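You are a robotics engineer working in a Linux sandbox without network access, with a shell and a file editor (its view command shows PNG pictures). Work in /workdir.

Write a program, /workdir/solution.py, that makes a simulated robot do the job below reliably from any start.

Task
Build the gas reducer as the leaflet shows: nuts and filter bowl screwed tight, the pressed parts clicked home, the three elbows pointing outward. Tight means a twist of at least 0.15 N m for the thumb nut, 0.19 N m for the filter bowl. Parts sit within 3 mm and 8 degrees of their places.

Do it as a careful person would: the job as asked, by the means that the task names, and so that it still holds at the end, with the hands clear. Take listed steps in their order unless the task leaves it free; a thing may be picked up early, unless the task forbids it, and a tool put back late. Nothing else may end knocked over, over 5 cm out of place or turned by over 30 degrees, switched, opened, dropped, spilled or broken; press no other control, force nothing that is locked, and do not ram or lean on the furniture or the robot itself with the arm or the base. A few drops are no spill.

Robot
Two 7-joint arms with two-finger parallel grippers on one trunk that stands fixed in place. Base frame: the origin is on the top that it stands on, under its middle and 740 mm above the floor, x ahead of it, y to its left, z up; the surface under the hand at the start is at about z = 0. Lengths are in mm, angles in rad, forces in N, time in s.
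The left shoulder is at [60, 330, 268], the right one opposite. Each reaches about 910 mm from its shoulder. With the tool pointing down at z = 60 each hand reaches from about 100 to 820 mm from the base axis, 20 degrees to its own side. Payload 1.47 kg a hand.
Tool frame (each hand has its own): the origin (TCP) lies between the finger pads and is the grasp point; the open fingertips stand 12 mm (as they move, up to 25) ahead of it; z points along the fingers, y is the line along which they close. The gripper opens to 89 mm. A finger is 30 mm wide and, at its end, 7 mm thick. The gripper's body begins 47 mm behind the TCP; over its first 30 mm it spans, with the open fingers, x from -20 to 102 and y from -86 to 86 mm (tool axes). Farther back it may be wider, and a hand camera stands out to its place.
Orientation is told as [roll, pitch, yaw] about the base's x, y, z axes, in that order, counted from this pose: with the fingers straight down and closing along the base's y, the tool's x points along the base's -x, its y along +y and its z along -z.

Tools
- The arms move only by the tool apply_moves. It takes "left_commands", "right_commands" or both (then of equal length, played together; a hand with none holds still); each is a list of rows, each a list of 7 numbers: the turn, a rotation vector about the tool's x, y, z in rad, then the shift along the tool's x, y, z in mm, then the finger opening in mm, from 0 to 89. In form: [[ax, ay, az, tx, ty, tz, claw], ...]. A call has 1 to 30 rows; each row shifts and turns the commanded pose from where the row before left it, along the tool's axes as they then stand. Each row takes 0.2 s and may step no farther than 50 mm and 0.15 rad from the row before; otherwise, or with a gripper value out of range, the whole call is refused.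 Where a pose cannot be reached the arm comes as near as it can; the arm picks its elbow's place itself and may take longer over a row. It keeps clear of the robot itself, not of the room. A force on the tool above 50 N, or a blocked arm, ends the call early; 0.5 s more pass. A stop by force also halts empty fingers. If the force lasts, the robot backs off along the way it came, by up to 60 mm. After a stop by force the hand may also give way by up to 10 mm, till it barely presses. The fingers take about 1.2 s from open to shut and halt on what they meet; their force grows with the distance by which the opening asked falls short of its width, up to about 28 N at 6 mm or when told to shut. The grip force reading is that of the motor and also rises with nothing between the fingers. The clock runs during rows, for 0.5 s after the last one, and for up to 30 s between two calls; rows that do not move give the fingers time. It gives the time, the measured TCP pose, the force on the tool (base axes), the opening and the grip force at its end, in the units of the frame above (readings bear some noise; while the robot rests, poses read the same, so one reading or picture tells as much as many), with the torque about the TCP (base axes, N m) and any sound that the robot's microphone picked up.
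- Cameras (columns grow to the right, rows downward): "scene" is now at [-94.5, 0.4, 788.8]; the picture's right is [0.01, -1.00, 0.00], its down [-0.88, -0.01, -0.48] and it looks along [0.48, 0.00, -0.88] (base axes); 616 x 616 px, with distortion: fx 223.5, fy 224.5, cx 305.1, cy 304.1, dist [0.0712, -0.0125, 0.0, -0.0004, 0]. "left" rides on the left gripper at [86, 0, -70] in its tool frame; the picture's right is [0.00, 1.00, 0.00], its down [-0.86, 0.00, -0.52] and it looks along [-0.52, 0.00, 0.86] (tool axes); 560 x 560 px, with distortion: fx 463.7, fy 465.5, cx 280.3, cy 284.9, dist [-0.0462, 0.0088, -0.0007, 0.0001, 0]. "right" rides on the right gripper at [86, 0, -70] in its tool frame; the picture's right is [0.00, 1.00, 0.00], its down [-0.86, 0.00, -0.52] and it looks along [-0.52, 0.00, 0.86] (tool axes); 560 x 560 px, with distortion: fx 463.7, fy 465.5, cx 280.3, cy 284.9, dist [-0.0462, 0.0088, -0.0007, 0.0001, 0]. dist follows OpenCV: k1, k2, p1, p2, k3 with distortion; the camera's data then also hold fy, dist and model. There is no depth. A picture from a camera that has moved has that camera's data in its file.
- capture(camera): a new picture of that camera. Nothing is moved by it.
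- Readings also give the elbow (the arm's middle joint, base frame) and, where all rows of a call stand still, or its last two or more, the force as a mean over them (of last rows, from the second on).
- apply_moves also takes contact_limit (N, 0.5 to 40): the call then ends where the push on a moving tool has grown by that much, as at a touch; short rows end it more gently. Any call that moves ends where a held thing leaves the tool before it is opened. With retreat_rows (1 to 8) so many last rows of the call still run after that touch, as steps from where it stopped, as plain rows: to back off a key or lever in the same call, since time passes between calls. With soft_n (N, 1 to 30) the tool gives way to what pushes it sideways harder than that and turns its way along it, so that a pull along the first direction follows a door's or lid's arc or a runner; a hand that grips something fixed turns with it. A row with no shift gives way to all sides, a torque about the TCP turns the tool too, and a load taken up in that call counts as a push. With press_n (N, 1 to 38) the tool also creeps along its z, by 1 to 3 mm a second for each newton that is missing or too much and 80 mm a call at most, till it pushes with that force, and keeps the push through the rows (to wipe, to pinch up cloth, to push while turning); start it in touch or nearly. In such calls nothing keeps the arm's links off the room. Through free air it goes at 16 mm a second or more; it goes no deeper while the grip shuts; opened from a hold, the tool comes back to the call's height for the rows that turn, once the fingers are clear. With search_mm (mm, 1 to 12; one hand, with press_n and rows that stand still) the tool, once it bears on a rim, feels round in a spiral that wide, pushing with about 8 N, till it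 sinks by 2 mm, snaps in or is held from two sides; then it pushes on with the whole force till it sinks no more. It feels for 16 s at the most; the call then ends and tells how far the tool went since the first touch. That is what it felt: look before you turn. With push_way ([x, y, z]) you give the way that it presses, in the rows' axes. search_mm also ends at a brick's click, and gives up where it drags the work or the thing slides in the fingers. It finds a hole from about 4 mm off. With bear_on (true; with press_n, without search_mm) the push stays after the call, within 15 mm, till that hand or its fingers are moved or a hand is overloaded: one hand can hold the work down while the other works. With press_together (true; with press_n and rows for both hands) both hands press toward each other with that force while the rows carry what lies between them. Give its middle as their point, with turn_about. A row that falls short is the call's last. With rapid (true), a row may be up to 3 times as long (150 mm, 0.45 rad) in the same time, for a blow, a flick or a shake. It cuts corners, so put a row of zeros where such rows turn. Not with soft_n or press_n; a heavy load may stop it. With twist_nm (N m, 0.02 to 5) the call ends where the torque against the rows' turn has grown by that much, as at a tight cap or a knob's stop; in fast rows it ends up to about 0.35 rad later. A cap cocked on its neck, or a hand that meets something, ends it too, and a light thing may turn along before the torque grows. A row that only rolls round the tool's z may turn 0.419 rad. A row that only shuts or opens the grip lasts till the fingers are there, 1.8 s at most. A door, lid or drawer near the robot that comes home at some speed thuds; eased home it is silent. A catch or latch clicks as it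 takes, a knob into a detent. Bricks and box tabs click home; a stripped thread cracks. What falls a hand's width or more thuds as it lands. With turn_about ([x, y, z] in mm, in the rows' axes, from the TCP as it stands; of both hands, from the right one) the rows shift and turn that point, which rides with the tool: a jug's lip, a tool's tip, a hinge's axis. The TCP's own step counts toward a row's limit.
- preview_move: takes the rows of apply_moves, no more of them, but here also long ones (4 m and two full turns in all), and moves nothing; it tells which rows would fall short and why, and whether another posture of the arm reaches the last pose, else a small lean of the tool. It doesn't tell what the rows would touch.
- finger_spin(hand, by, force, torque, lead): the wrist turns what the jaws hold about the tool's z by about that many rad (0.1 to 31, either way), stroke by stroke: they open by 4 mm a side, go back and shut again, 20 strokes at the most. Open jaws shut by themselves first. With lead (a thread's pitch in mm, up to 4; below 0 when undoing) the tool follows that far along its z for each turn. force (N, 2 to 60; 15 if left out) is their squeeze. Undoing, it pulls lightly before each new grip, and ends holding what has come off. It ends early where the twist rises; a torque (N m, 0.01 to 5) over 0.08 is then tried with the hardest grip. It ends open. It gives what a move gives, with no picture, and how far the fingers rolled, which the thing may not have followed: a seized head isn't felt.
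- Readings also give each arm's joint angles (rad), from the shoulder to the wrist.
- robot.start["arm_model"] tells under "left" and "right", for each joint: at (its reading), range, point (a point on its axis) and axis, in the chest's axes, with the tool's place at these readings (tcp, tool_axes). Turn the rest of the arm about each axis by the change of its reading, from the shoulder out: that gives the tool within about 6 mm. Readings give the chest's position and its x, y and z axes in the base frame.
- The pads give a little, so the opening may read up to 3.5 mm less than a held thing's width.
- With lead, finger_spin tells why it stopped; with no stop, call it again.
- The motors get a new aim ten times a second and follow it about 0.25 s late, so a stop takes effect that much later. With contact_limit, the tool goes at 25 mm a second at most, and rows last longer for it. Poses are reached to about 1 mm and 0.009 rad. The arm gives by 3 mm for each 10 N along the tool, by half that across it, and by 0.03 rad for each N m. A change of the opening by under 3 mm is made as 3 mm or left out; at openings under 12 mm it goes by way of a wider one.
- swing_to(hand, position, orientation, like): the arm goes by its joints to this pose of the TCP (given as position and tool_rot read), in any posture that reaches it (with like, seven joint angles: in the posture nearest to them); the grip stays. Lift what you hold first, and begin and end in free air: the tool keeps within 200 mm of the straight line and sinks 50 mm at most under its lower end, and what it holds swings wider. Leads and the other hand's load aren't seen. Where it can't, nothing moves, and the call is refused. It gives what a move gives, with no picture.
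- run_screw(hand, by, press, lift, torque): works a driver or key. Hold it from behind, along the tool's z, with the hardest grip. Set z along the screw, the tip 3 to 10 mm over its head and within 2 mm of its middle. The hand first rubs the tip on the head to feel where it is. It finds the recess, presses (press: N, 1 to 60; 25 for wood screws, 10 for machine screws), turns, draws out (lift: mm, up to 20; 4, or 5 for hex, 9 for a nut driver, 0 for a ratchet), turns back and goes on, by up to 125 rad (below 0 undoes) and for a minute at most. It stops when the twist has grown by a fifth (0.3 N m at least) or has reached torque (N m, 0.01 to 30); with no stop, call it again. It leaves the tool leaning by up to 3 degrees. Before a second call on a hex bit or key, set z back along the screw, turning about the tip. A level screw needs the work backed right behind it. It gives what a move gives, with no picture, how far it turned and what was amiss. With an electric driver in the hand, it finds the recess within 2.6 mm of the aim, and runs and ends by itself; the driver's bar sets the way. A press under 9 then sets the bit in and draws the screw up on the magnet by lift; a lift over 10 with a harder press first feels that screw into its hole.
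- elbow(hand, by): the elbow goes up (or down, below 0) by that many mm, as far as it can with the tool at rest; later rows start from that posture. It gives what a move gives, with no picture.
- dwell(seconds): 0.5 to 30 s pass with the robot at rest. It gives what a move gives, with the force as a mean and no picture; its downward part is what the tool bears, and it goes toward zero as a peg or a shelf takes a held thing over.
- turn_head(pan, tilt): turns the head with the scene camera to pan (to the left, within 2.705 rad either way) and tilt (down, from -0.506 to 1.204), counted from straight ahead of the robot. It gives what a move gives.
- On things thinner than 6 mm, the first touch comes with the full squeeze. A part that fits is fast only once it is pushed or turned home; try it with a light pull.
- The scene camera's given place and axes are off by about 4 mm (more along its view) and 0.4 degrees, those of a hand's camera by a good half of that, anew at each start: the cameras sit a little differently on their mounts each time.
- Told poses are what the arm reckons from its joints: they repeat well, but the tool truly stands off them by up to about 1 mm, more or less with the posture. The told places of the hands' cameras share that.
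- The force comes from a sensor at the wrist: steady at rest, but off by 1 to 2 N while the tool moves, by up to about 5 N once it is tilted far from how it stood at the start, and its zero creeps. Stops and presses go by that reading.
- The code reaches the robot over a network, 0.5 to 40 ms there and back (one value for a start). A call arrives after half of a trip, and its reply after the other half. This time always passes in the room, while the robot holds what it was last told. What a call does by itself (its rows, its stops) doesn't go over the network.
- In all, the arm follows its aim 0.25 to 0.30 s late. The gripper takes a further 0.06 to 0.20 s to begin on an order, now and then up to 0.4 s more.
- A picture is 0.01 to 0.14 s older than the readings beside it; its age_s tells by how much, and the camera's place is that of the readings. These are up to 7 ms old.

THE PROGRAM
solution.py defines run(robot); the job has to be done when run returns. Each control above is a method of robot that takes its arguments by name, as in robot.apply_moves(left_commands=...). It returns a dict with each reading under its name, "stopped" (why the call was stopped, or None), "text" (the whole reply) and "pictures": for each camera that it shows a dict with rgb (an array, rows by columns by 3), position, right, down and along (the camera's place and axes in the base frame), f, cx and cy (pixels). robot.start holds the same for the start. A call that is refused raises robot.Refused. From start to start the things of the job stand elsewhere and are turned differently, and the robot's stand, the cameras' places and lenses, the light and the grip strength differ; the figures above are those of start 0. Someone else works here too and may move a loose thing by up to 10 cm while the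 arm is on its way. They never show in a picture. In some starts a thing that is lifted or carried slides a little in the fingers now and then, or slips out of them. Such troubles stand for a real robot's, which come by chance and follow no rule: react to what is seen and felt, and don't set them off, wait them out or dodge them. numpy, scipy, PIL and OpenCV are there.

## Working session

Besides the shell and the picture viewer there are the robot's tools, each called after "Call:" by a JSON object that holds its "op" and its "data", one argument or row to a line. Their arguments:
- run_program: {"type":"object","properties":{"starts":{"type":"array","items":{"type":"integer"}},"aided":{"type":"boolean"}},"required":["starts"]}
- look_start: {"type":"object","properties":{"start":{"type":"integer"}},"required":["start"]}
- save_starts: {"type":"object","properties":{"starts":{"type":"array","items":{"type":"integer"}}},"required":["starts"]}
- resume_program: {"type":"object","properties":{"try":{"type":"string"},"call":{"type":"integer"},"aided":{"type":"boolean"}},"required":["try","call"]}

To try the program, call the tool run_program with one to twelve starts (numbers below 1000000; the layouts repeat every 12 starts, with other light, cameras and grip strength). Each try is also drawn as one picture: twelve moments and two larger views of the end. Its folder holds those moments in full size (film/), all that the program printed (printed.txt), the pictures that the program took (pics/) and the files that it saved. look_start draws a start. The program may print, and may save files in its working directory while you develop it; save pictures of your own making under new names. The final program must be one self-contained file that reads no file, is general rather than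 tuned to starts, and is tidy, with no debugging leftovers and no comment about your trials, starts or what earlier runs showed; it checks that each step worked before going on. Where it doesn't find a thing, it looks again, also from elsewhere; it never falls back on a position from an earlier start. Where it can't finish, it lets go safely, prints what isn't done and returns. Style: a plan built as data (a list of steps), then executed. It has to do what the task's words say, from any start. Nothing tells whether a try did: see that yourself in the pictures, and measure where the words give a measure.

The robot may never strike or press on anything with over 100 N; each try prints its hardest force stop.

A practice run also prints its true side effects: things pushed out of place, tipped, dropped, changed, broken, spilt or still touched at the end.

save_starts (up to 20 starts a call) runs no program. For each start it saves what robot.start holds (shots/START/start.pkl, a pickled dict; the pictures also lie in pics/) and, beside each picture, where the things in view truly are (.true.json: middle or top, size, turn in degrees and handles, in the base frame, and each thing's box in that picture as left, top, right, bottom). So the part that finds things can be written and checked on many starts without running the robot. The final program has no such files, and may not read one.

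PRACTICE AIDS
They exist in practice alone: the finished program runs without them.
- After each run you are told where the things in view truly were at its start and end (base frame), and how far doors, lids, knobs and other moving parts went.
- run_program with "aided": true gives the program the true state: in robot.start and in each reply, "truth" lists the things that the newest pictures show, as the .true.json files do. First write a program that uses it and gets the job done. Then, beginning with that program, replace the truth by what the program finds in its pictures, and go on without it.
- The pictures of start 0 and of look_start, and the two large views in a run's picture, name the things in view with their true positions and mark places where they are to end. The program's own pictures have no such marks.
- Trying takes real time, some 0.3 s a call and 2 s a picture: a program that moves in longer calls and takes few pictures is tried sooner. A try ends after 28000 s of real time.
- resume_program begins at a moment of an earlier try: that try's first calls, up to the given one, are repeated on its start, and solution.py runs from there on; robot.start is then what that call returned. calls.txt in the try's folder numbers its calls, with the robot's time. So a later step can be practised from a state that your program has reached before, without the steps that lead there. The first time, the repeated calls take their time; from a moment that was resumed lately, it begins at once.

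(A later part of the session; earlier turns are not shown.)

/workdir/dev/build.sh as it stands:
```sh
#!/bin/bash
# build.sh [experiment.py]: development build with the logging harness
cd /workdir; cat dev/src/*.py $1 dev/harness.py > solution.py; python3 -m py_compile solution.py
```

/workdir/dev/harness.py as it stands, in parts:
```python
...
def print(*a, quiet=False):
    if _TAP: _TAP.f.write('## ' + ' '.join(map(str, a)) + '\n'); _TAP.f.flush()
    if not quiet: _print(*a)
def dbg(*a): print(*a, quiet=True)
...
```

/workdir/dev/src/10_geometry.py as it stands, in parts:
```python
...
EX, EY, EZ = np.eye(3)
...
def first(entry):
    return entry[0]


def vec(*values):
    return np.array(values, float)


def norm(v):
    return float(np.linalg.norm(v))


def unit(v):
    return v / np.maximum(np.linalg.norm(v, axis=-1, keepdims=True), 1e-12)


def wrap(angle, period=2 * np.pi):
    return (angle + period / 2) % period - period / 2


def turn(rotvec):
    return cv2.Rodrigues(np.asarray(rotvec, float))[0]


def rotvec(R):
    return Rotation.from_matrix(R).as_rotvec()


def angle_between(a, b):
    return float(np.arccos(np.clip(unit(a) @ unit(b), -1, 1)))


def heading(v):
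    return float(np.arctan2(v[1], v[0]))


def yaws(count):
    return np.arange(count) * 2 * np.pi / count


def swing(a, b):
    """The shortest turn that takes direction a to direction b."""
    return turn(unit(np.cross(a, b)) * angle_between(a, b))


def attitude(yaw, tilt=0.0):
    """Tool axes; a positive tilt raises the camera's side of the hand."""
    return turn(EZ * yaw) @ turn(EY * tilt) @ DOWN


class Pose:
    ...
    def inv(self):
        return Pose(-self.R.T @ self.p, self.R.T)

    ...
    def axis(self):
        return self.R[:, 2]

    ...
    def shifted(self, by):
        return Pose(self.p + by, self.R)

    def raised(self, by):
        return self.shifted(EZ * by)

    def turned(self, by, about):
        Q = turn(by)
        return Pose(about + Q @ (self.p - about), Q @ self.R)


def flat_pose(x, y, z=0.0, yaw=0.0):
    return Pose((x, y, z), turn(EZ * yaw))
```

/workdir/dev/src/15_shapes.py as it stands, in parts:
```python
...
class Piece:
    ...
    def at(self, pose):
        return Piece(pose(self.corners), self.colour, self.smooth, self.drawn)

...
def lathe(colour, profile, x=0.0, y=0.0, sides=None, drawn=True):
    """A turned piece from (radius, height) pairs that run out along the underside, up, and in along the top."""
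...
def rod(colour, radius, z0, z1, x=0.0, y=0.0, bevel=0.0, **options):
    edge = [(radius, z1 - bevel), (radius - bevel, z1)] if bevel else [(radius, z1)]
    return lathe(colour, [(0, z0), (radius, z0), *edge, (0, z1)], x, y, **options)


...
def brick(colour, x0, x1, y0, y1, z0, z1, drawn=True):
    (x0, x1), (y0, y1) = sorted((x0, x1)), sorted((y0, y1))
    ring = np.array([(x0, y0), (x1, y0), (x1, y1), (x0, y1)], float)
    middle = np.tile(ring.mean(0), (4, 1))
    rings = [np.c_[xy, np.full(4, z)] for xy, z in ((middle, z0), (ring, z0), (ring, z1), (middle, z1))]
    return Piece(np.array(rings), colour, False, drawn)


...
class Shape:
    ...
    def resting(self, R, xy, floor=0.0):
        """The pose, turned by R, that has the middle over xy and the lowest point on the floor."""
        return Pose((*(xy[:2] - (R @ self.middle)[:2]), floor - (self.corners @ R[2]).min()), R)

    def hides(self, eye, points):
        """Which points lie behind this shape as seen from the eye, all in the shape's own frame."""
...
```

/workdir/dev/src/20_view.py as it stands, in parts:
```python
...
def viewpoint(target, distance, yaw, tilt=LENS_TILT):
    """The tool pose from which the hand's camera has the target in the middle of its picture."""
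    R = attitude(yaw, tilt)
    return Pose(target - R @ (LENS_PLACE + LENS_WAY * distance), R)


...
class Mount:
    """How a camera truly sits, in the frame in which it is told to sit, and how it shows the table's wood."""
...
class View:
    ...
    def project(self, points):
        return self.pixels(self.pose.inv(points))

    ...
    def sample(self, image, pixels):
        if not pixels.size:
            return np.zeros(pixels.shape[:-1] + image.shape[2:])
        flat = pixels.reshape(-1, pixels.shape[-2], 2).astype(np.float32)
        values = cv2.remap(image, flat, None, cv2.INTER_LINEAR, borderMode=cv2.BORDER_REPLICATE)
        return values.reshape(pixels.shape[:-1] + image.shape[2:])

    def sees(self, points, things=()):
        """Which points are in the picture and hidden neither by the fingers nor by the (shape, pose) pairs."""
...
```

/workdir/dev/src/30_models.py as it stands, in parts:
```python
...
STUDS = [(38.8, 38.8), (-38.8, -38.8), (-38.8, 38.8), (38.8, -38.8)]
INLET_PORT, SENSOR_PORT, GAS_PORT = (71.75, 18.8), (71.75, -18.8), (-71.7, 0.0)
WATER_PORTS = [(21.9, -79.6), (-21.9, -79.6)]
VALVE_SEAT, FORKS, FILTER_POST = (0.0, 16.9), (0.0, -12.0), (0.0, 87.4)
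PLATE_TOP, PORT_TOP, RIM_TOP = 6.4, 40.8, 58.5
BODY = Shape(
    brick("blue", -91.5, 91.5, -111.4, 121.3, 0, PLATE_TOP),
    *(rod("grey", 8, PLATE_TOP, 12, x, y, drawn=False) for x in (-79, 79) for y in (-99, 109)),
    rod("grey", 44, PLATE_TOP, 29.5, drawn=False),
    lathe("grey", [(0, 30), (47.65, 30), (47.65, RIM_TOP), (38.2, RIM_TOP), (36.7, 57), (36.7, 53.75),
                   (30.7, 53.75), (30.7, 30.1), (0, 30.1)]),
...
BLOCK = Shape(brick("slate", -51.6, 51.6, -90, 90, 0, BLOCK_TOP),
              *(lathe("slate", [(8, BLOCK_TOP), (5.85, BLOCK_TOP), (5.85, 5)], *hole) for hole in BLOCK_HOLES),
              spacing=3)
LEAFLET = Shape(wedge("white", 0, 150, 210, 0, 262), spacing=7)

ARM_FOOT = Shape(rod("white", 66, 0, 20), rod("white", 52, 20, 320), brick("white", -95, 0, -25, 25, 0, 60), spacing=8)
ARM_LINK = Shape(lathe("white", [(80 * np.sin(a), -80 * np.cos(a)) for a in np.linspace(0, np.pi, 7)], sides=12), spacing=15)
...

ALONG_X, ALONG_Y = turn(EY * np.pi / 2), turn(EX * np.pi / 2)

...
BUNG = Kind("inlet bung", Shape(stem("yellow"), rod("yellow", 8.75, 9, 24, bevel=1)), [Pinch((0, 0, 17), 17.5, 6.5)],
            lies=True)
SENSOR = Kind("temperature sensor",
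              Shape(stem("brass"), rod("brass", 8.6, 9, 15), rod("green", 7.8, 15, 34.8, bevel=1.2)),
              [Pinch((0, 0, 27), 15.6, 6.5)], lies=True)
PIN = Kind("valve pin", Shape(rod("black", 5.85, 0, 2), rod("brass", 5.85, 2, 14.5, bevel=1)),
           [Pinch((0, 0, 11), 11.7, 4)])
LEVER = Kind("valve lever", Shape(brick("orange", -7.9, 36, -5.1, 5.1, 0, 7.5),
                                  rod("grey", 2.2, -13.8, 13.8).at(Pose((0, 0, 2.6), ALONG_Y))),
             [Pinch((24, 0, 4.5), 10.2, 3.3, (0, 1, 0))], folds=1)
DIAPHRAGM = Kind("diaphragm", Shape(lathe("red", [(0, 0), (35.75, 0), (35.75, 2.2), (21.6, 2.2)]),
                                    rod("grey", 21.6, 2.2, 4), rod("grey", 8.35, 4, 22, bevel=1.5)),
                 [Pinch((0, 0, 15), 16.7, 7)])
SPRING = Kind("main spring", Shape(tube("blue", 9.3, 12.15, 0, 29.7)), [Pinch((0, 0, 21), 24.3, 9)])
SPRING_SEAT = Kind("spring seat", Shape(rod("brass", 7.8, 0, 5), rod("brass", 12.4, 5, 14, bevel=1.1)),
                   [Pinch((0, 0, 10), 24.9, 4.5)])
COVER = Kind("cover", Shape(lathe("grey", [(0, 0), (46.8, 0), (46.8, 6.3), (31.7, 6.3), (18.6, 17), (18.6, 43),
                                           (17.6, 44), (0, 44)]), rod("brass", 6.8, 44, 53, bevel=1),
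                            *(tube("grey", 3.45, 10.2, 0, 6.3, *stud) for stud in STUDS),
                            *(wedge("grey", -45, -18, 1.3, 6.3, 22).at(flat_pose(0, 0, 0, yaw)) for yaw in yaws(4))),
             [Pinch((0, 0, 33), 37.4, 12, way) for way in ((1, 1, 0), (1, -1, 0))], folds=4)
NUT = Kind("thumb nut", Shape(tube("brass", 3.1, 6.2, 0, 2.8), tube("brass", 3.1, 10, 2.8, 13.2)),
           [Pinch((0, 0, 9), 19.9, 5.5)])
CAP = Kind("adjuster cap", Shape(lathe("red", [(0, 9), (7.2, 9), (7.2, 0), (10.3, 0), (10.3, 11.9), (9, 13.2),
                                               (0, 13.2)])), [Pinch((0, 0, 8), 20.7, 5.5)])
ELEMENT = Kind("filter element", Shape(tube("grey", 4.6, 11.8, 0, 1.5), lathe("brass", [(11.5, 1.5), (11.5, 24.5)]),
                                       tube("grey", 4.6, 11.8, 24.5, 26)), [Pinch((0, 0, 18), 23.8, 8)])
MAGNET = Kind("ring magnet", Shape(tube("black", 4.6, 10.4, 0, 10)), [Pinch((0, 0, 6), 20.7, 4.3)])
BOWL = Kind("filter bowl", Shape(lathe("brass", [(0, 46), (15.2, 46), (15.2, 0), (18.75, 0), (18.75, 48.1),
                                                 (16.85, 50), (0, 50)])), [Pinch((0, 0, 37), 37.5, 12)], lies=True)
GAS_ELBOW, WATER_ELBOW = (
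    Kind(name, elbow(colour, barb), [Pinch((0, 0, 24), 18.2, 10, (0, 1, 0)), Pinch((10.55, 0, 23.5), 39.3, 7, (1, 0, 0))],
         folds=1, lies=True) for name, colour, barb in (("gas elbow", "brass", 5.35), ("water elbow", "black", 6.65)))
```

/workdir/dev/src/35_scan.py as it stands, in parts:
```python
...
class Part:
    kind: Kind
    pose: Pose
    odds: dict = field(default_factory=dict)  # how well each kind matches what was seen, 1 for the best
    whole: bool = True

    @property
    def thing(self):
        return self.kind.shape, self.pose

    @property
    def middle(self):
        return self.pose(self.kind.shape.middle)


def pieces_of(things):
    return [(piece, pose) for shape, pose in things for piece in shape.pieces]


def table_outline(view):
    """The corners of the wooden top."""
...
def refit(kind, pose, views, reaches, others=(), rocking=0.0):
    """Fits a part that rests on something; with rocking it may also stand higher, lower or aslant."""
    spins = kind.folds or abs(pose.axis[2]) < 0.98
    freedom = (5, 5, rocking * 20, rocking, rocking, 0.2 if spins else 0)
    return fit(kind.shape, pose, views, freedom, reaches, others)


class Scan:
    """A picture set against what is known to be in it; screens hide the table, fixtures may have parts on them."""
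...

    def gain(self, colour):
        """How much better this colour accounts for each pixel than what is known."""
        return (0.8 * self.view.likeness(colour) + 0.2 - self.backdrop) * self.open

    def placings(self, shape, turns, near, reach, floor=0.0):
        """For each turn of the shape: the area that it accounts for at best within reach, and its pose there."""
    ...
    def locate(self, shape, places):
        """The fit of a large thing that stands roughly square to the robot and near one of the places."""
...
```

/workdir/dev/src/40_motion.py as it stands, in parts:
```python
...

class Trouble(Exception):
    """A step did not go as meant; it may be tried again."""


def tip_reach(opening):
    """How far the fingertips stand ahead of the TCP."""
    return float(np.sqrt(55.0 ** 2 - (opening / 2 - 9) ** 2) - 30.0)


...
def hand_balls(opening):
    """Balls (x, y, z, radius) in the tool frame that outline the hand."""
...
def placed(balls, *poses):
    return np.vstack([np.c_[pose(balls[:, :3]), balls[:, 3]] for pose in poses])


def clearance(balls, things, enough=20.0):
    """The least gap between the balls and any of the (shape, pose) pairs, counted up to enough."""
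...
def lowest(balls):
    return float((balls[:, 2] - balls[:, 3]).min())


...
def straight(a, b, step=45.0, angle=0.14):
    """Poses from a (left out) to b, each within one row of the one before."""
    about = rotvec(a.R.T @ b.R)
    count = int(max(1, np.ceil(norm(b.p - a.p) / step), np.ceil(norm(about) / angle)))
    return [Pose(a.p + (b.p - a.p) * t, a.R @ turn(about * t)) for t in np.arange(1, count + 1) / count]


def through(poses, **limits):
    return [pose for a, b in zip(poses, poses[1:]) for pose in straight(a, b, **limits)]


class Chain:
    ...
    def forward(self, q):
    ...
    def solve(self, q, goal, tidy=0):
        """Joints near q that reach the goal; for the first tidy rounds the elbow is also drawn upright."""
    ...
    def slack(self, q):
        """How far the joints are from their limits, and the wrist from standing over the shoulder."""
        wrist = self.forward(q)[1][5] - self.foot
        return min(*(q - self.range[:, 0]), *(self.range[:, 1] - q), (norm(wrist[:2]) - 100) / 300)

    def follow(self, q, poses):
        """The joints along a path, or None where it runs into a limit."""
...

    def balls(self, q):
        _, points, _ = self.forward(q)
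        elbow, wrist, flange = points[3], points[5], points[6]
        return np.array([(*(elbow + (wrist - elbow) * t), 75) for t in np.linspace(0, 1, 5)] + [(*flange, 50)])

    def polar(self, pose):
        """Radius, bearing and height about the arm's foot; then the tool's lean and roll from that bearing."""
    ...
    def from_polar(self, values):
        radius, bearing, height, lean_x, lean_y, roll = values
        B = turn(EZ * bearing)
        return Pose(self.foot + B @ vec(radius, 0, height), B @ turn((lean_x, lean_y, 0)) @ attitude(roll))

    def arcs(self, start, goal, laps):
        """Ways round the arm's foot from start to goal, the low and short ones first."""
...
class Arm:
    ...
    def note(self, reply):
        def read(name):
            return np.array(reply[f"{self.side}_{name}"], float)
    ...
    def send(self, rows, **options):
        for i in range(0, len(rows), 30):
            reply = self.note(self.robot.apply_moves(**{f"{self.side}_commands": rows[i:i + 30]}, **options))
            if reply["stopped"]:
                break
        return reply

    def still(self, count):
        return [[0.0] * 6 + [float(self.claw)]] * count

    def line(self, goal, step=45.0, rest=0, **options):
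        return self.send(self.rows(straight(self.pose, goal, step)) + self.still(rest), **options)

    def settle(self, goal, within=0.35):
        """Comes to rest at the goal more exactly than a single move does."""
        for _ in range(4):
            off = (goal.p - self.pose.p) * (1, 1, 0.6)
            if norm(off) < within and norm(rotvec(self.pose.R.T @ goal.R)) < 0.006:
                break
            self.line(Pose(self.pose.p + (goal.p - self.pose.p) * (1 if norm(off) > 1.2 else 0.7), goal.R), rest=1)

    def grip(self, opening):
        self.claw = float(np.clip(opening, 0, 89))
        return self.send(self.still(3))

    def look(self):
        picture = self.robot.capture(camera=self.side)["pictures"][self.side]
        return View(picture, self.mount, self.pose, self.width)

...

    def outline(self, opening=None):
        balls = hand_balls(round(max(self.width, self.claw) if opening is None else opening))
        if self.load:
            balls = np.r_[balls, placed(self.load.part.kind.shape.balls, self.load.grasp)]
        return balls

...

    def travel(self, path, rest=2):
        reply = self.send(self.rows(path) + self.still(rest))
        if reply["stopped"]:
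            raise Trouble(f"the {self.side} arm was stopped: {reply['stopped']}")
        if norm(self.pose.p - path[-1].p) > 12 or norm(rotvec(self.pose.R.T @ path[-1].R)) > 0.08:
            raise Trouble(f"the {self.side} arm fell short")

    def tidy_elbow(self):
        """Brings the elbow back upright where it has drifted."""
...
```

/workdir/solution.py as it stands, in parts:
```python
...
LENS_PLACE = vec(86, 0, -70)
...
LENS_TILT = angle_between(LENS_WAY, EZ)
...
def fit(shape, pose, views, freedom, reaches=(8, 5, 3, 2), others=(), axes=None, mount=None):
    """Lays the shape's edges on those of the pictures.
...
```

View /tmp/a.png

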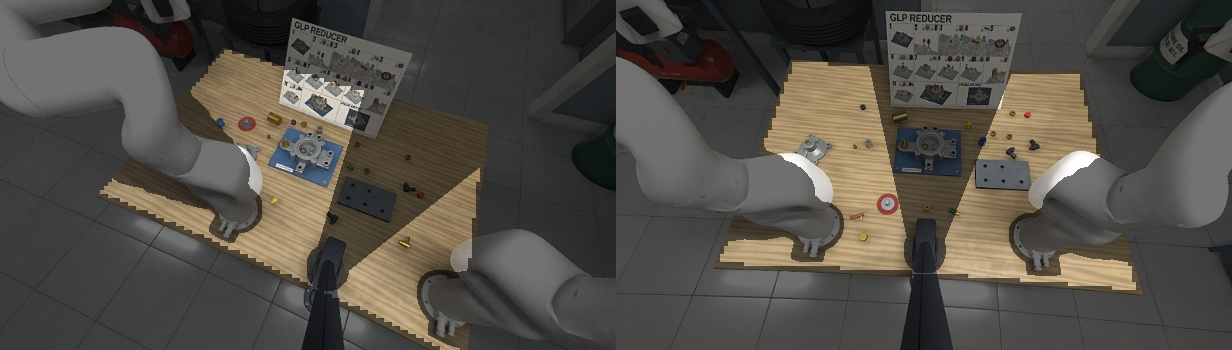

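```bash
cd /workdir; python3 - <<'E'
p='dev/src/30_models.py';s=open(p).read()
a=s.index('ARM_FOOT = ');b=s.index('ALONG_X, ')
s=s[:a]+'''ARM_FOOT = Shape(rod("white", 66, 0, 15), rod("white", 52, 15, 200), rod("white", 95, 200, 330),
                 brick("white", -95, 0, -25, 25, 0, 60), spacing=6)
ARM_LINK = Shape(lathe("white", [(80 * np.sin(a), -80 * np.cos(a)) for a in yaws(12)[:7]], sides=12), spacing=15)
HEAD_POLE = Shape(rod("grey", 51, 0, 60), rod("slate", 34, 60, 85), brick("slate", -35, 74, -27, 27, 85, 120),
                  rod("slate", 26, 0, 420).at(Pose((5, 0, 110), turn(EY * -0.35))), spacing=5)

'''+s[b:]
s+='''KINDS = (BUNG, SENSOR, PIN, LEVER, DIAPHRAGM, SPRING, SPRING_SEAT, COVER, NUT, CAP, ELEMENT, MAGNET, BOWL,
         GAS_ELBOW, WATER_ELBOW)


'''
s=s.replace('\n\n\nKINDS','\nKINDS')
open(p,'w').write(s)
p='dev/src/40_motion.py';s=open(p).read()
s=s.replace('''    def balls(self, q):
        _, points, _ = self.forward(q)
        elbow, wrist, flange = points[3], points[5], points[6]
        return np.array([(*(elbow + (wrist - elbow) * t), 75) for t in np.linspace(0, 1, 5)] + [(*flange, 50)])
''','''    def keeps_clear(self, track, things):
        balls = []
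        for q in track:
            elbow, wrist, flange = self.forward(q)[1][[3, 5, 6]]
            balls += [(*point, 72) for point in np.linspace(elbow, wrist, 5)] + [(*flange, 55)]
        return lowest(np.array(balls)) > 15 and clearance(np.array(balls), things, 6) > 5

    def reaches(self, pose, things):
        """Whether the pose can be had with the elbow up."""
        out = pose((0, 0, -190)) - self.foot
        if not 150 < norm(out[:2]) < 730:
            return False
        q = vec(heading(out), 0.2, 0, 2.0, 0, 1.0, self.polar(pose)[5] - np.pi)
        q[[0, 6]] *= self.axes[0, 2], -self.axes[0, 2]
        q = self.solve(q, pose, tidy=8)
        return q is not None and self.slack(q) > 0.06 and self.keeps_clear([q], things)
''')
a=s.index('    def outline(self, opening');b=s.index('    def travel(')
s=s[:a]+'''    def outline(self):
        balls = np.vstack([hand_balls(opening) for opening in {round(self.width), round(max(self.width, self.claw))}])
        return np.r_[balls, placed(self.load.kind.shape.balls, self.load.pose)] if self.load else balls

    def permits(self, *legs):
        """Asks the robot whether it would keep clear of itself on these legs of a path."""
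        legs = [leg for leg in legs if leg]
        stride = sum(map(len, legs)) // (30 - len(legs)) + 1
        poses = [pose for leg in legs for pose in leg[::-stride][::-1]]
        try:
            reply = self.robot.preview_move(**{f"{self.side}_commands": self.rows(poses)})
        except self.robot.Refused:
            return False
        return "fall short" not in reply["text"]

    def routes(self, goal, things, then=(), start=None, outline=None):
        """Clear ways to the goal, each with its straight sequel through the poses in then and the last joints."""
        pose, q = start or (self.pose, self.q)
        outline = self.outline() if outline is None else outline
        ends = placed(outline, pose, goal)
        room, height = clearance(ends, things, 16) - 1.5, min(lowest(ends) - 2, TRAVEL_HEIGHT)
        onward = through([goal, *then])
        roll = self.chain.polar(goal)[5] - self.chain.polar(pose)[5]
        for laps in (0, -np.sign(roll)):
            for path in self.chain.arcs(pose, goal, laps):
                swept = placed(outline, *through([pose] + path, step=14))
                if lowest(swept) < height or clearance(swept, things, room + 0.1) < room:
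                    continue
                track = self.chain.follow(q, path + onward)
                if track and self.chain.keeps_clear(track[::-2], things):
                    yield path, onward, track[-1]
                elif laps:
                    break

    def route(self, goal, things, then=()):
        for path, onward, _ in itertools.islice(self.routes(goal, things, then), 0, 5, 2):
            if self.permits(path, onward):
                return path
        return None

'''+s[b:]
s=s.replace("class Trouble(","TRAVEL_HEIGHT = 62.0  # over the tallest loose part, wherever it may have been put\n\n\nclass Trouble(")
open(p,'w').write(s)
E
cat > dev/src/45_plan.py <<'E'
# ---------------------------------------------------------------- the plan

@dataclass(eq=False)
class Step:
    """A part and its place on the body. Heights are those of the part's underside."""
    kind: Kind
    place: tuple
    seat: float  # when it is home
    mouth: float  # when it can first touch anything on its way down
    finish: str = None
    yaw: float = 0.0
    torque: float = 0.0

    @property
    def home(self):
        return flat_pose(*self.place, self.seat, self.yaw)


PLAN = [
    Step(BUNG, INLET_PORT, PORT_TOP - 9, PORT_TOP, "press"),
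    Step(SENSOR, SENSOR_PORT, PORT_TOP - 9, PORT_TOP, "press"),
    Step(PIN, VALVE_SEAT, 30.1, 35.7),
    Step(LEVER, FORKS, 45.4, 52.2, yaw=np.pi / 2),
    Step(DIAPHRAGM, (0, 0), 53.75, RIM_TOP),
    Step(SPRING, (0, 0), 57.75, 75.75),
    Step(SPRING_SEAT, (0, 0), 82.45, 87.45),
    Step(COVER, (0, 0), RIM_TOP, 96.5),
    *(Step(NUT, stud, 64.8, 72.0, "screw", torque=0.15) for stud in STUDS),
    Step(CAP, (0, 0), 102.5, 111.5, "press"),
    Step(ELEMENT, FILTER_POST, 37.8, 75.5),
    Step(MAGNET, FILTER_POST, 63.8, 75.5),
    Step(BOWL, FILTER_POST, 32.0, 75.5, "screw", torque=0.19),
    Step(GAS_ELBOW, GAS_PORT, PORT_TOP - 9, PORT_TOP, "press", yaw=np.pi),
    *(Step(WATER_ELBOW, port, PORT_TOP - 9, PORT_TOP, "press", yaw=-np.pi / 2) for port in WATER_PORTS),
]


E
cat > dev/src/50_bench.py <<'E'
# ---------------------------------------------------------------- looking round

class Bench:
    """Both arms, and what their cameras have found on the table."""

    def __init__(self, robot):
        self.robot = robot
        self.arms = [Arm(robot, side) for side in ("left", "right")]
        self.busy = list(self.arms)
        self.trunk = [(HEAD_POLE, Pose())] + [(ARM_FOOT, Pose(arm.chain.foot)) for arm in self.arms]
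        self.outline = None
        self.fixtures = {}
        self.loose = []
        self.built = {}  # step: the pose of its part on the body

    @property
    def body(self):
        return self.fixtures[BODY]

    def assembly(self):
        return [(step.kind.shape, self.body @ pose) for step, pose in self.built.items()]

    def things(self, without=None):
        return [*self.trunk, *self.fixtures.items(), *self.assembly(),
                *(part.thing for part in self.loose if part is not without)]

    def park(self, arm):
        for bearing, radius in ((0.75, 430), (0.6, 380), (1.0, 480)):
            path = arm.route(arm.chain.from_polar((radius, bearing * arm.sign, 330, 0, 0, np.pi)), self.things())
            if path:
                arm.travel(path, rest=0)
                if abs(arm.q[2]) > 0.8:
                    arm.tidy_elbow()
                self.busy = [other for other in self.busy if other is not arm]
                return
            arm.line(arm.pose.raised(max(0, 280 - arm.pose.p[2])))
            arm.tidy_elbow()
        raise Trouble(f"the {arm.side} arm finds no way to its side")

    def use(self, arm):
        for other in self.busy:
            if other is not arm:
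                self.park(other)
        self.busy = [arm]

    def go(self, arm, goal, then=()):
        self.use(arm)
        path = arm.route(goal, self.things(), then)
        if path:
            arm.travel(path)
        return bool(path)

    def effort(self, arm, pose):
        """A rough price for bringing this arm to the pose."""
        radius = norm((pose((0, 0, -190)) - arm.chain.foot)[:2])
        return max(0, 270 - radius, radius - 560) / 100 + (abs(arm.chain.polar(pose)[5] - np.pi) / 2.4) ** 4

    def watch(self, point, distance, tilts=(0.0, 0.3, -0.3), along=None, arms=None, without=None):
        """A picture of the point from the handiest viewpoint, if possible looking along the given heading."""
        things = self.things(without)
        options = []
        for arm, yaw, (rank, tilt) in itertools.product(arms or self.arms, yaws(16), enumerate(tilts)):
            goal = viewpoint(point, distance, yaw, tilt)
            price = self.effort(arm, goal) + rank + (arm not in self.busy) * 0.8 + abs(wrap(yaw - arm.pose.yaw)) / 6
            if along:
                price += 3 * min(abs(wrap(yaw - wanted)) for wanted in along)
            options.append((price, arm, goal))
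        for _, arm, goal in sorted(options, key=first):
            balls = placed(hand_balls(89), goal)
            if lowest(balls) < TRAVEL_HEIGHT or clearance(balls, things) < 12 or not arm.chain.reaches(goal, things):
                continue
            if any(shape.hides(pose.inv(goal(LENS_PLACE)), pose.inv([point]))[0] for shape, pose in things):
                continue
            arm.claw = 89.0
            if self.go(arm, goal):
                return arm.look()
        return None

    def links(self, view):
        return [link for arm in self.arms for link in arm.links(with_hand=arm.mount is not view.mount)]

    def find_fixtures(self):
        """Finds the table, the body, the leaflet and the parts plate with the head's camera."""
        for arm in self.busy:
            self.park(arm)
        for pan in (None, 0.0, 0.5, -0.5):
            if pan is not None:
                self.robot.turn_head(pan=pan, tilt=1.0)
            view = View(self.robot.capture(camera="scene")["pictures"]["scene"], Mount())
            self.outline, self.fixtures = table_outline(view), {}
            for shape, rows in ((BODY, (220, 420)), (LEAFLET, (480, 660)), (BLOCK, (220, 420))):
                if self.outline is not None:
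                    scan = Scan(view, self.outline, self.things() + self.links(view))
                    found = scan.locate(shape, [vec(x, y, shape.half[2]) for x in rows for y in range(-500, 501, 200)])
                    dbg('fixture', found.pose.p, round(found.pose.yaw, 2), round(found.score, 2))
                    if found.score > 0.45:
                        self.fixtures[shape] = found.pose
            if len(self.fixtures) == 3:
                return
        if BODY not in self.fixtures or LEAFLET not in self.fixtures:
            raise Trouble("the reducer's body and its leaflet are not both in sight")

    def calibrate(self, arm):
        """Learns how the hand's camera sits from pictures of the body, and with that the body's place."""
        ahead = heading(self.body.p - arm.chain.foot) + np.pi
        views = [self.watch(self.body((0, 0, RIM_TOP)), distance, tilts, [ahead + roll], [arm])
                 for distance, roll, tilts in ((200, 1.6, (0, 0.2)), (300, 0, (LENS_TILT, 0.3, 0)),
                                               (200, -1.6, (-0.2, 0, 0.2)))]
        views = sorted(filter(None, views), key=lambda view: view.pose.p[2])
        if len(views) < 2:
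            raise Trouble(f"the {arm.side} camera cannot be brought over the body")
        turns = [turn(EZ * yaw) @ self.body.R for yaw in np.linspace(-0.1, 0.1, 9)]
        scan = Scan(views[-1], self.outline, self.trunk)
        pose = max(scan.placings(BODY, turns, self.body(BODY.middle), 40), key=first)[1]
        pose = fit(BODY, pose, views[-1:], (10, 10, 0, 0, 0, 0.05), (10, 6, 3)).pose
        for reaches in ((12, 8, 5, 3, 2, 2), (24, 18, 12, 8, 5, 3, 2, 2)):
            arm.mount.error = Pose()
            found = fit(BODY, pose, views, (5, 5, 0.4, 0, 0, 0.03), reaches, mount=arm.mount)
            dbg('calibrate', arm.side, found.pose.p, round(found.score, 2), arm.mount.error.p)
            if found.score > 0.55:
                shift = (found.pose.p - self.body.p) * (1, 1, 0)
                self.fixtures = {shape: pose.shifted(shift) for shape, pose in self.fixtures.items()}
                self.fixtures[BODY] = found.pose
                return
        raise Trouble(f"the body does not show clearly to the {arm.side} camera")

    def scan(self, view):
        if BLOCK in self.fixtures and view.sees(self.fixtures[BLOCK](BLOCK.corners)).mean() > 0.6:
            found = fit(BLOCK, self.fixtures[BLOCK], [view], (5, 5, 0, 0, 0, 0.03), (12, 6, 3))
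            if found.score > 0.5:
                self.fixtures[BLOCK] = found.pose
        screens = [*self.trunk, *self.links(view), (LEAFLET, self.fixtures[LEAFLET])]
        stands = [(shape, pose) for shape, pose in self.fixtures.items() if shape is not LEAFLET]
        return Scan(view, self.outline, screens, stands + self.assembly())

    def take_in(self, view):
        """Brings the list of loose parts up to date with a picture, and returns the parts wholly shown in it."""
        scan = self.scan(view)
        fresh = [part for part in scan.parts(KINDS) if not self.behind_leaflet(part.middle[None])[0]]
        whole = [part for part in fresh if part.whole]
        self.loose = whole + [part for part in self.loose
                              if not any(map(part.overlaps, whole)) and not scan.shows(part.pose(part.kind.shape.balls[:, :3])).all()]
        self.loose += [part for part in fresh if not any(map(part.overlaps, self.loose))]
        dbg('seen', *(f'{p.kind.name}{p.middle[:2].round()}{p.pose.axis[2]:.0f}{"" if p.whole else "?"}' for p in fresh))
        return [part for part in fresh if part in self.loose]

    def behind_leaflet(self, points):
        x, y, _ = self.fixtures[LEAFLET].inv(points).T
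        return (x > 0) & (np.abs(y) < 225)

    def survey(self, near, enough):
        """Looks the table over from above, from near a point outward, until enough() or all of it is seen."""
        corner, a, _, b = self.outline
        u, v = (np.linspace(0.03, 0.97, int(norm(side - corner) / 20)) for side in (a, b))
        cells = (corner + u[:, None, None] * (a - corner) + v[:, None] * (b - corner)).reshape(-1, 2)
        cells = np.c_[cells, np.full(len(cells), 15.0)]
        ranges = np.array([np.linalg.norm(cells - pose.p, axis=1) for _, pose in self.trunk])
        cells = cells[(ranges.min(0) > 95) & (ranges[1:].min(0) < 760) & (cells[:, 0] > 0) & ~self.behind_leaflet(cells)
                      & (np.linalg.norm(cells - self.body.p, axis=1) > 90)]
        for _ in range(18):
            if enough() or len(cells) < 6:
                return
            weights = 1 / (1 + (np.linalg.norm(cells - near, axis=1) / 380) ** 6)
            close = np.linalg.norm(cells[::3, None] - cells, axis=2) < 190
            handy = 1 + 2.0 * (cells[::3, 1] * self.busy[0].sign > -60 if self.busy else 0)
            around = close[np.argmax(close @ weights * handy)]
            target = cells[np.linalg.norm(cells - np.average(cells[around], 0, weights[around]), axis=1).argmin()]
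            view = self.watch(target, 400, (LENS_TILT, 0.3, 0.0))
            left = np.linalg.norm(cells - target, axis=1) > (30 if view else 90)
            if view:
                self.take_in(view)
                left &= ~self.scan(view).shows(cells, margin=22)
            cells = cells[left]

    def inspect(self, part):
        """Looks at a part closely; returns the picture and what shows in it."""
        lengthwise = [heading(part.pose.axis), heading(-part.pose.axis)] if abs(part.pose.axis[2]) < 0.5 else None
        for distance in (205, 270):
            view = self.watch(part.middle, distance, along=None if part.kind.folds else lengthwise, without=part)
            if view:
                self.loose = [other for other in self.loose if other is not part]
                return view, self.take_in(view)
        return None, []

    def find(self, kind, near):
        """A loose part of this kind, freshly seen from close by."""
        tried = []

        def suspects():
            parts = [part for part in self.loose if part.odds.get(kind, 0) > 0.6
                     and sum(norm(part.middle - spot) < 15 for spot in tried) < 1 + (part.kind is kind)]
            return sorted(parts, key=lambda part: (-part.odds[kind], not part.whole, norm(part.middle - near)))

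        for _ in range(8):
            self.survey(near, suspects)
            if not suspects():
                break
            suspect = suspects()[0]
            near = suspect.middle
            tried.append(near)
            view, parts = self.inspect(suspect)
            for part in parts:
                if part.kind is kind and norm(part.middle - near) < 25:
                    part.view = view
                    return part
        raise Trouble(f"no {kind.name} is to be seen")


E
python3 - <<'E'
p='/workdir/dev/src/35_scan.py';s=open(p).read()
s=s.replace('''    whole: bool = True
''','''    whole: bool = True
    view: View = None
''').replace('''

def pieces_of''','''
    def overlaps(self, other):
        return norm((self.middle - other.middle)[:2]) < 0.6 * (self.kind.shape.radius + other.kind.shape.radius)


def pieces_of''')
s=s.replace('''    def gain(self, colour):''','''    def shows(self, points, margin=4):
        """Which points are in plain sight, with so many pixels to spare."""
        room = cv2.distanceTransform(self.open.astype(np.uint8), cv2.DIST_L2, 3)
        return (self.view.sample(room, self.view.project(points)) > margin) & self.view.sees(points, self.fixtures)

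    def gain(self, colour):''')
open(p,'w').write(s)
E
cat > dev/src/60_job.py <<'E'
# ---------------------------------------------------------------- handling parts

TILTS = (0.0, 0.3, -0.3, 0.45, -0.45, 0.6, -0.6, 0.8, 0.95, 1.08)
SLACK = 5.0  # by how much the fingers open to let go


@dataclass
class Grasp:
    tool: Pose
    pinch: Pinch
    tilt: float
    opening: float = 0.0

    @property
    def hover(self):
        return self.tool.raised(max(45.0, TRAVEL_HEIGHT + 3 - lowest(placed(hand_balls(round(self.opening)), self.tool))))


def grasp_at(pose, pinch, yaw, tilt):
    """The grasp whose pads reach down past the pinch's middle with their end or, if tilted, with a corner."""
    middle = pose(pinch.middle)
    depth = min(pinch.depth * (1 if abs(pose.axis[2]) > 0.9 else 1.2), middle[2] - 1.6)
    from_side = min(15.0, depth / 2 / max(abs(np.sin(tilt)), 1e-6))
    from_end = (depth - from_side * abs(np.sin(tilt))) / np.cos(tilt)
    R = attitude(yaw, tilt)
    on_pad = vec((from_side - 15) * np.sign(tilt), 0, tip_reach(pinch.width) - from_end)
    return Grasp(Pose(middle - R @ on_pad, R), pinch, tilt)


def grasps(kind, pose, tilts=TILTS):
    for pinch in kind.pinches:
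        if pinch.way is None and abs(pose.axis[2]) > 0.95:
            ways = yaws(24)
        else:
            way = unit(pose.R @ pinch.way if pinch.way else np.cross(pose.axis, EZ))
            ways = yaws(2) + heading(way) - np.pi / 2 if abs(way[2]) < 0.45 else ()
        for yaw, tilt in itertools.product(ways, tilts):
            yield grasp_at(pose, pinch, yaw, tilt)


def squared(held, pinch):
    """The part's pose in the hand once the pads have closed on it."""
    way = held.R @ pinch.way if pinch.way else EY - held.axis * held.axis[1]
    middle = held(pinch.middle)
    return held.turned(rotvec(swing(way, EY * np.sign(way[1]))), middle).shifted(-EY * middle[1])


@dataclass
class Move:
    arm: Arm
    grasp: Grasp
    goal: Pose  # of the part
    rise: float  # from how far above the goal it comes straight down
    path: list = None


class Job(Bench):
    def options(self, part, goals, rise, tilts, things):
        """Moves of the part to one of the goals that have room and reach at both ends, the handiest first."""
        kind, ends, options = part.kind, {}, []
        for grasp in grasps(kind, part.pose, tilts):
            width = grasp.pinch.width
            for opening in (width + 14, width + 8):
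                grasp.opening = opening
                balls = placed(hand_balls(round(opening)), *(grasp.tool.raised(up) for up in (0, 12, 30, 60)))
                room = clearance(balls, things, 7)
                if room > 4:
                    break
            if room < 1.5 or lowest(balls[balls[:, 3] > 8]) < 6 or clearance(balls, [part.thing], 1) < 0.5:
                continue
            in_part = squared(grasp.tool.inv @ part.pose, grasp.pinch).inv
            price = 4 / room + (opening < width + 10) * 0.5 + kind.pinches.index(grasp.pinch)
            prices = [price + self.effort(arm, grasp.tool) + (arm not in self.busy) * 0.6 for arm in self.arms]
            for goal in goals:
                tool = goal @ in_part
                lean = angle_between(tool.axis, -EZ)
                if lean > 1.0:
                    continue
                key = (*tool.p.round(), *tool.R[:, 1:].ravel().round(2), width)
                if key not in ends:
                    balls = placed(np.r_[hand_balls(round(width)), hand_balls(round(width + SLACK))], tool)
                    room = min(clearance(balls[balls[:, 3] < 8], things, 5), lowest(balls[balls[:, 3] > 8]) - 5,
                               clearance(balls[balls[:, 3] > 8], things, 10) - 5)
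                    ends[key] = room, [self.effort(arm, tool) for arm in self.arms]
                room, efforts = ends[key]
                if room > 1.0:
                    price = 6 / room + 4 * (grasp.tilt ** 2 + 1.5 * lean ** 2) + 1.5 * (lean > 0.1)
                    price += norm(rotvec(tool.R @ grasp.tool.R.T)) / 5
                    options += [(price + a + b, Move(arm, grasp, goal, rise), tool, key)
                                for arm, a, b in zip(self.arms, prices, efforts)]
        known = {}
        for _, move, tool, key in sorted(options, key=first):
            for name, poses in ((id(move.grasp), (move.grasp.tool, move.grasp.hover)), (key, (tool, tool.raised(rise)))):
                if (move.arm, name) not in known:
                    known[move.arm, name] = all(move.arm.chain.reaches(pose, things) for pose in poses)
                if not known[move.arm, name]:
                    break
            else:
                yield move, tool

    def choose(self, part, goals, rise, tilts=TILTS):
        """The handiest move whose whole path is open."""
        things, failed = self.things(without=part), []
        for move, tool in self.options(part, goals, rise, tilts, things):
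            arm, grasp = move.arm, move.grasp
            if len(failed) > 24:
                break
            if sum(other is arm and norm(rotvec(R.T @ grasp.tool.R)) < 0.28 for other, R in failed) >= 2:
                continue
            failed.append((arm, grasp.tool.R))
            loaded = np.r_[hand_balls(round(grasp.pinch.width)), placed(part.kind.shape.balls, tool.inv @ move.goal)]
            for there, down, q in itertools.islice(arm.routes(grasp.hover, self.things(), (grasp.tool, grasp.hover)), 1):
                for back, home, _ in itertools.islice(arm.routes(tool.raised(rise), things, [tool], (grasp.hover, q), loaded), 1):
                    self.use(arm)
                    if arm.permits(there, down[:len(down) // 2], down[len(down) // 2:], back, home):
                        move.path = there
                        dbg('move', arm.side, 'yaw', round(grasp.tool.yaw, 2), 'tilt', grasp.tilt, 'open', grasp.opening, 'to', move.goal.p, 'yaw', round(tool.yaw, 2), 'tries', len(failed))
                        return move
        return None

    def pick(self, part, move):
        arm, grasp, kind = move.arm, move.grasp, part.kind
        arm.claw = grasp.opening
        arm.travel(move.path, rest=3)
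        above, others = arm.look(), self.things(without=part)
        seen = refit(kind, part.pose, [above], (12, 8, 5, 3, 2), others)
        worth, shown = self.scan(above).worth(kind.shape, seen.pose)
        dbg('hover', seen.pose.p - part.pose.p, round(seen.score, 2), round(worth / max(shown, 1), 2))
        if seen.score < 0.3 or worth < 0.25 * shown or norm(seen.pose.p - part.pose.p) > 6:
            raise Trouble(f"the {kind.name} is no longer where it was")
        rocking = 0.003 if part.pose.axis[2] > 0.99 else 0.08
        pose = refit(kind, seen.pose, [above, part.view], (5, 3, 2), others, rocking).pose
        pose = refit(kind, pose, [above], (3, 2), others).pose
        tool = min((other.tool for other in grasps(kind, pose, [grasp.tilt]) if other.pinch is grasp.pinch),
                   key=lambda tool: norm(tool.R - grasp.tool.R), default=grasp.tool)
        arm.line(Pose((*tool.p[:2], arm.pose.p[2] - 10), tool.R))
        if arm.line(tool, rest=3, contact_limit=6)["stopped"]:
            arm.line(grasp.hover)
            raise Trouble(f"the fingers met something over the {kind.name}")
        spin = 0.05 if kind.folds or rocking > 0.01 else 0
        between = fit(kind.shape, pose, [above, arm.look()], (3, 3, 1.5, rocking, rocking, spin), (5, 3, 2, 2), others)
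        dbg('between', between.pose(kind.shape.middle), 'vs hover', between.pose(kind.shape.middle) - pose(kind.shape.middle), round(between.score, 2), 'up', between.pose.R[2], 'off', arm.pose.p - tool.p)
        held = squared(arm.pose.inv @ between.pose, grasp.pinch)
        arm.grip(grasp.pinch.width - 8)
        if abs(arm.width - grasp.pinch.width + 0.8) > 2.8:
            arm.grip(grasp.opening)
            arm.line(grasp.hover)
            raise Trouble(f"the fingers did not close on the {kind.name} as they should")
        self.loose.remove(part)
        arm.load = Part(kind, held)
        self.carry(arm, straight(arm.pose, arm.pose.raised(grasp.hover.p[2] - arm.pose.p[2]), step=20), rest=0)

    def carry(self, arm, path, rest=3):
        width = arm.width
        try:
            arm.travel(path, rest)
        finally:
            if arm.width < width - 3:
                arm.load = None
        if not arm.load:
            raise Trouble("the part slipped out of the fingers")

    def bring(self, arm, goal, rise):
        """Carries the held part to rise above the goal and sees how it sits in the fingers there."""
        tool = goal @ arm.load.pose.inv
        path = arm.route(tool.raised(rise), self.things(), [tool])
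        if not path:
            raise Trouble(f"there is no way for the {arm.load.kind.name} to its place")
        self.carry(arm, path)
        return self.check_hold(arm)

    def check_hold(self, arm):
        view, load = arm.look(), arm.load
        shape, pose = load.kind.shape, arm.pose @ load.pose
        sight = unit(pose(shape.middle) - view.pose.p)
        across = unit(np.cross(arm.pose.R[:, 1], sight))
        axes = np.c_[across, np.cross(sight, across), sight]
        found = fit(shape, pose, [view], (1.5, 1.5, 0.05, 0.004, 0.015, 0.004), (7, 4, 3, 2), axes=axes)
        free = fit(shape, found.pose, [view], (3, 3, 3, 0.02, 0.1, 0.02), (4, 3, 2), axes=axes)
        for f in found, free: dbg('hold', (f.pose(shape.middle) - pose(shape.middle)) @ axes, rotvec(f.pose.R @ pose.R.T) @ axes * 57.3, round(f.score, 2))
        load.pose = arm.pose.inv @ found.pose
        return view

    def sight_body(self, arm, view):
        """Corrects the body's place as this camera sees it from here."""
        others = self.assembly() + ([(arm.load.kind.shape, arm.pose @ arm.load.pose)] if arm.load else [])
        found = fit(BODY, self.body, [view], (2, 2, 2, 0, 0, 0.01), (8, 5, 3, 2), others)
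        dbg('body', found.pose.p, round(found.pose.yaw, 4), round(found.score, 2), round(found.shown))
        if found.score > 0.35 and found.shown > 400:
            self.fixtures[BODY] = found.pose

    def let_go(self, arm, rise=50.0):
        pose = arm.pose @ arm.load.pose
        arm.grip(arm.width + SLACK)
        arm.load = None
        arm.send(arm.rows(through([arm.pose, arm.pose.raised(10), arm.pose.raised(rise)], step=20)) + arm.still(2))
        return pose

    def free_spots(self, part):
        """Places on the table with room round them, the roomiest near the body first."""
        things, spots = self.things(without=part), []
        for x, y in itertools.product(range(200, 481, 35), range(-450, 451, 35)):
            spot = vec(x, y + self.body.p[1], 0)
            room = clearance(np.array([(*spot[:2], 8, 0)]), things, 130)
            reach = [norm(spot - arm.chain.foot) for arm in self.arms]
            if room > part.kind.shape.radius + 22 and cv2.pointPolygonTest(self.outline, tuple(spot[:2]), True) > 90:
                spots.append((min(abs(r - 450) for r in reach) / 3 + max(0, max(reach) - 680) / 3 - room, spot))
        chosen = []
        for _, spot in sorted(spots, key=first):
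            if all(norm(spot - other) > 90 for other in chosen):
                chosen.append(spot)
        return chosen[:4]

    def set_down(self, arm, goal):
        kind = arm.load.kind
        tool = goal @ arm.load.pose.inv
        arm.line(Pose((*tool.p[:2], arm.pose.p[2]), tool.R))
        arm.line(tool.raised(-2), contact_limit=3)
        pose = self.let_go(arm, 65)
        self.loose.append(Part(kind, pose, {kind: 1.0}))

    def restage(self, part, step):
        """Puts the part where, and as, it can be taken for its step; failing that, at least more upright."""
        kind, things = part.kind, self.things(without=part)
        now = swing(part.pose.R[2], EZ)
        better = [rest for rest in kind.rests[:3] if rest[2, 2] > now[2, 2] + 0.5]
        for final, rests in ((True, [now] + better), (False, better)):
            for spot, rest in itertools.product(self.free_spots(part), rests):
                count = 1 if abs(rest[2, 2]) > 0.95 and not kind.folds else 8
                goals = [kind.shape.resting(turn(EZ * yaw) @ rest, spot) for yaw in yaws(count)]
                if final:
                    goals = [goal for goal in goals if any(self.options(Part(kind, goal), *self.aims(step, goal), things))]
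                if count == 1:
                    goals = [goal.turned(EZ * yaw, spot) for goal in goals for yaw in yaws(12)]
                move = goals and self.choose(part, goals, TRAVEL_HEIGHT + 3)
                if move:
                    self.pick(part, move)
                    self.bring(move.arm, move.goal, move.rise)
                    return self.set_down(move.arm, move.goal)
        raise Trouble(f"the {kind.name} cannot be gripped where it lies")

    def aims(self, step, pose):
        """The poses in which a part that now lies like this may be let go, the rise over them and the tilts."""
        kind, standing = step.kind, pose.axis[2] > 0.9
        if kind.folds and (standing or not step.finish):
            turns = yaws(kind.folds)
        else:
            turns = yaws(24) if standing else yaws(16)
        height = step.seat
        if kind is PIN or kind is not BOWL and not standing:
            height = step.mouth - 2.5
        goals = [self.body @ flat_pose(*step.place, height, step.yaw + yaw) for yaw in turns]
        return goals, step.mouth - height + 18, (0.0,) if kind in (NUT, COVER, CAP) else TILTS

    def insert(self, step, move):
        """Brings the held part over its place and lowers it till it rests or the fingers have no more room."""
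        arm = move.arm
        wanted = self.body.inv @ move.goal
        self.sight_body(arm, self.bring(arm, move.goal, move.rise))
        tool = self.body @ wanted @ arm.load.pose.inv
        hand, things = np.r_[hand_balls(round(arm.width)), hand_balls(round(arm.width + SLACK))], self.things()
        sink = 0.0
        while sink < wanted.p[2] - step.seat + 2 and clearance(placed(hand, tool.raised(-sink - 0.5)), things, 2) > 1.2:
            sink += 0.5
        over = tool.raised(step.mouth - wanted.p[2] + 3)
        arm.line(over, step=10, rest=1)
        arm.settle(over)
        dbg('over', arm.pose.p - over.p, rotvec(arm.pose.R @ over.R.T) * 57.3, 'aim', round(wanted.p[2] - sink - step.seat, 1))
        arm.line(tool.raised(-sink), step=2.5, rest=2, contact_limit=3)
        there = self.body.inv @ arm.pose @ arm.load.pose
        dbg('inserted', there.p - step.home.p, arm.force, arm.reply['stopped'])

    def examine(self, arm, step, pose):
        """The fit, in the body's frame, of the part that should stand at its place in about this pose."""
        view, shape = arm.look(), step.kind.shape
        self.built[step] = pose
        self.sight_body(arm, view)
        del self.built[step]
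        others = [(BODY, self.body), *self.assembly()]
        fits = [fit(shape, self.body @ flat_pose(*step.place, height, pose.yaw), [view],
                    (0.15, 0.15, 2, 0.01, 0.01, 0.1 * bool(step.kind.folds)), (5, 3, 2), others)
                for height in np.arange(step.seat, min(step.mouth, step.seat + 9) + 1, 2.5)]
        found = max(fits, key=lambda found: found.score)
        worth, shown = Scan(view, self.outline, [], others).worth(shape, found.pose)
        found.pose = self.body.inv @ found.pose
        self.built[step] = found.pose
        dbg('examine', found.pose.p - step.home.p, found.pose.axis[:2] * 57.3, 'yaw', round(wrap(found.pose.yaw - step.yaw) * 57.3, 1), round(found.score, 2), round(worth / max(shown, 1), 2))
        return found

    def regrip(self, step):
        """Takes a part that stands loose in its place from straight above."""
        pose = self.built.pop(step)
        upright = flat_pose(*step.place, pose.p[2], pose.yaw if step.kind.folds else step.yaw)
        home = flat_pose(*step.place, pose.p[2], step.yaw)
        things, options = self.things(), []
        self.built[step] = pose
        for grasp in grasps(step.kind, upright, [0.0]):
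            grasp.opening = grasp.pinch.width + 9
            start, end = self.body @ grasp.tool, self.body @ home @ upright.inv @ grasp.tool
            sweep = [start, *straight(start, end), end.raised(step.seat - pose.p[2])]
            room = clearance(placed(hand_balls(round(grasp.opening)), *sweep), things, 6)
            if room > 0.8 and grasp.pinch is step.kind.pinches[0]:
                options += [(4 / room + self.effort(arm, start) + self.effort(arm, end) + (arm not in self.busy)
                             + abs(wrap(start.yaw - arm.pose.yaw)) / 5, arm, grasp, sweep) for arm in self.arms]
        for _, arm, grasp, sweep in sorted(options, key=first)[:16]:
            if arm.chain.reaches(sweep[0], things) and self.go(arm, sweep[0].raised(42), sweep):
                break
        else:
            raise Trouble(f"the {step.kind.name} cannot be reached from above")
        arm.grip(grasp.opening)
        self.sight_body(arm, arm.look())
        tool = self.body @ grasp.tool
        arm.line(tool.raised(25))
        arm.line(tool, rest=1, contact_limit=5)
        arm.settle(tool)
        arm.grip(grasp.pinch.width - 8)
        del self.built[step]
        arm.load = Part(step.kind, grasp.tool.inv @ upright)
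        if step.kind.folds:
            arm.line(self.body @ home @ arm.load.pose.inv, rest=1)
        return arm

    def press(self, arm, step):
        for force in (10, 20, 30, 38):
            reply = arm.send(arm.still(6), press_n=force)
            dbg('pressed', force, (self.body.inv @ arm.pose @ arm.load.pose).p - step.home.p, arm.force)
            if 'click' in reply['text']:
                break

    def screw(self, arm, step):
        for _ in range(3):
            reply = arm.note(self.robot.finger_spin(hand=arm.side, by=25, force=20, torque=step.torque * 1.5, lead=2))
            dbg('spun', (self.body.inv @ arm.pose @ arm.load.pose).p - step.home.p, arm.force, {k: v for k, v in reply.items() if not k.startswith(('left', 'right', 'text', 'chest', 'head'))})
            if reply['stopped'] or 'twist' in reply['text']:
                break

    def build(self, step):
        near = self.body(step.home.p)
        for _ in range(4):
            part = self.find(step.kind, near)
            move = self.choose(part, *self.aims(step, part.pose))
            if move:
                break
            self.restage(part, step)
            near = self.loose[-1].middle
        else:
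            raise Trouble(f"no grip was found for the {step.kind.name}")
        self.pick(part, move)
        self.insert(step, move)
        arm = move.arm
        if step.finish and move.grasp.tilt:
            self.examine(arm, step, self.body.inv @ self.let_go(arm))
            arm = self.regrip(step)
        if step.finish:
            getattr(self, step.finish)(arm, step)
        self.examine(arm, step, self.body.inv @ self.let_go(arm))

    def prepare(self):
        self.find_fixtures()
        for arm in self.arms:
            self.calibrate(arm)

        def all_found():
            kinds = [part.kind for part in self.loose if part.whole]
            return all(kinds.count(kind) >= sum(step.kind is kind for step in PLAN) for kind in KINDS)
        self.survey(self.body((-60, 0, 0)), all_found)


def run(robot):
    job = Job(robot)
    job.prepare()
    for step in PLAN:
        for _ in range(2):
            try:
                dbg('=====', step.kind.name)
                job.build(step)
                break
            except Trouble as trouble:
                print(trouble)
                if any(arm.load for arm in job.arms): return
E
dev/build.sh
```

```text
(no output)
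```

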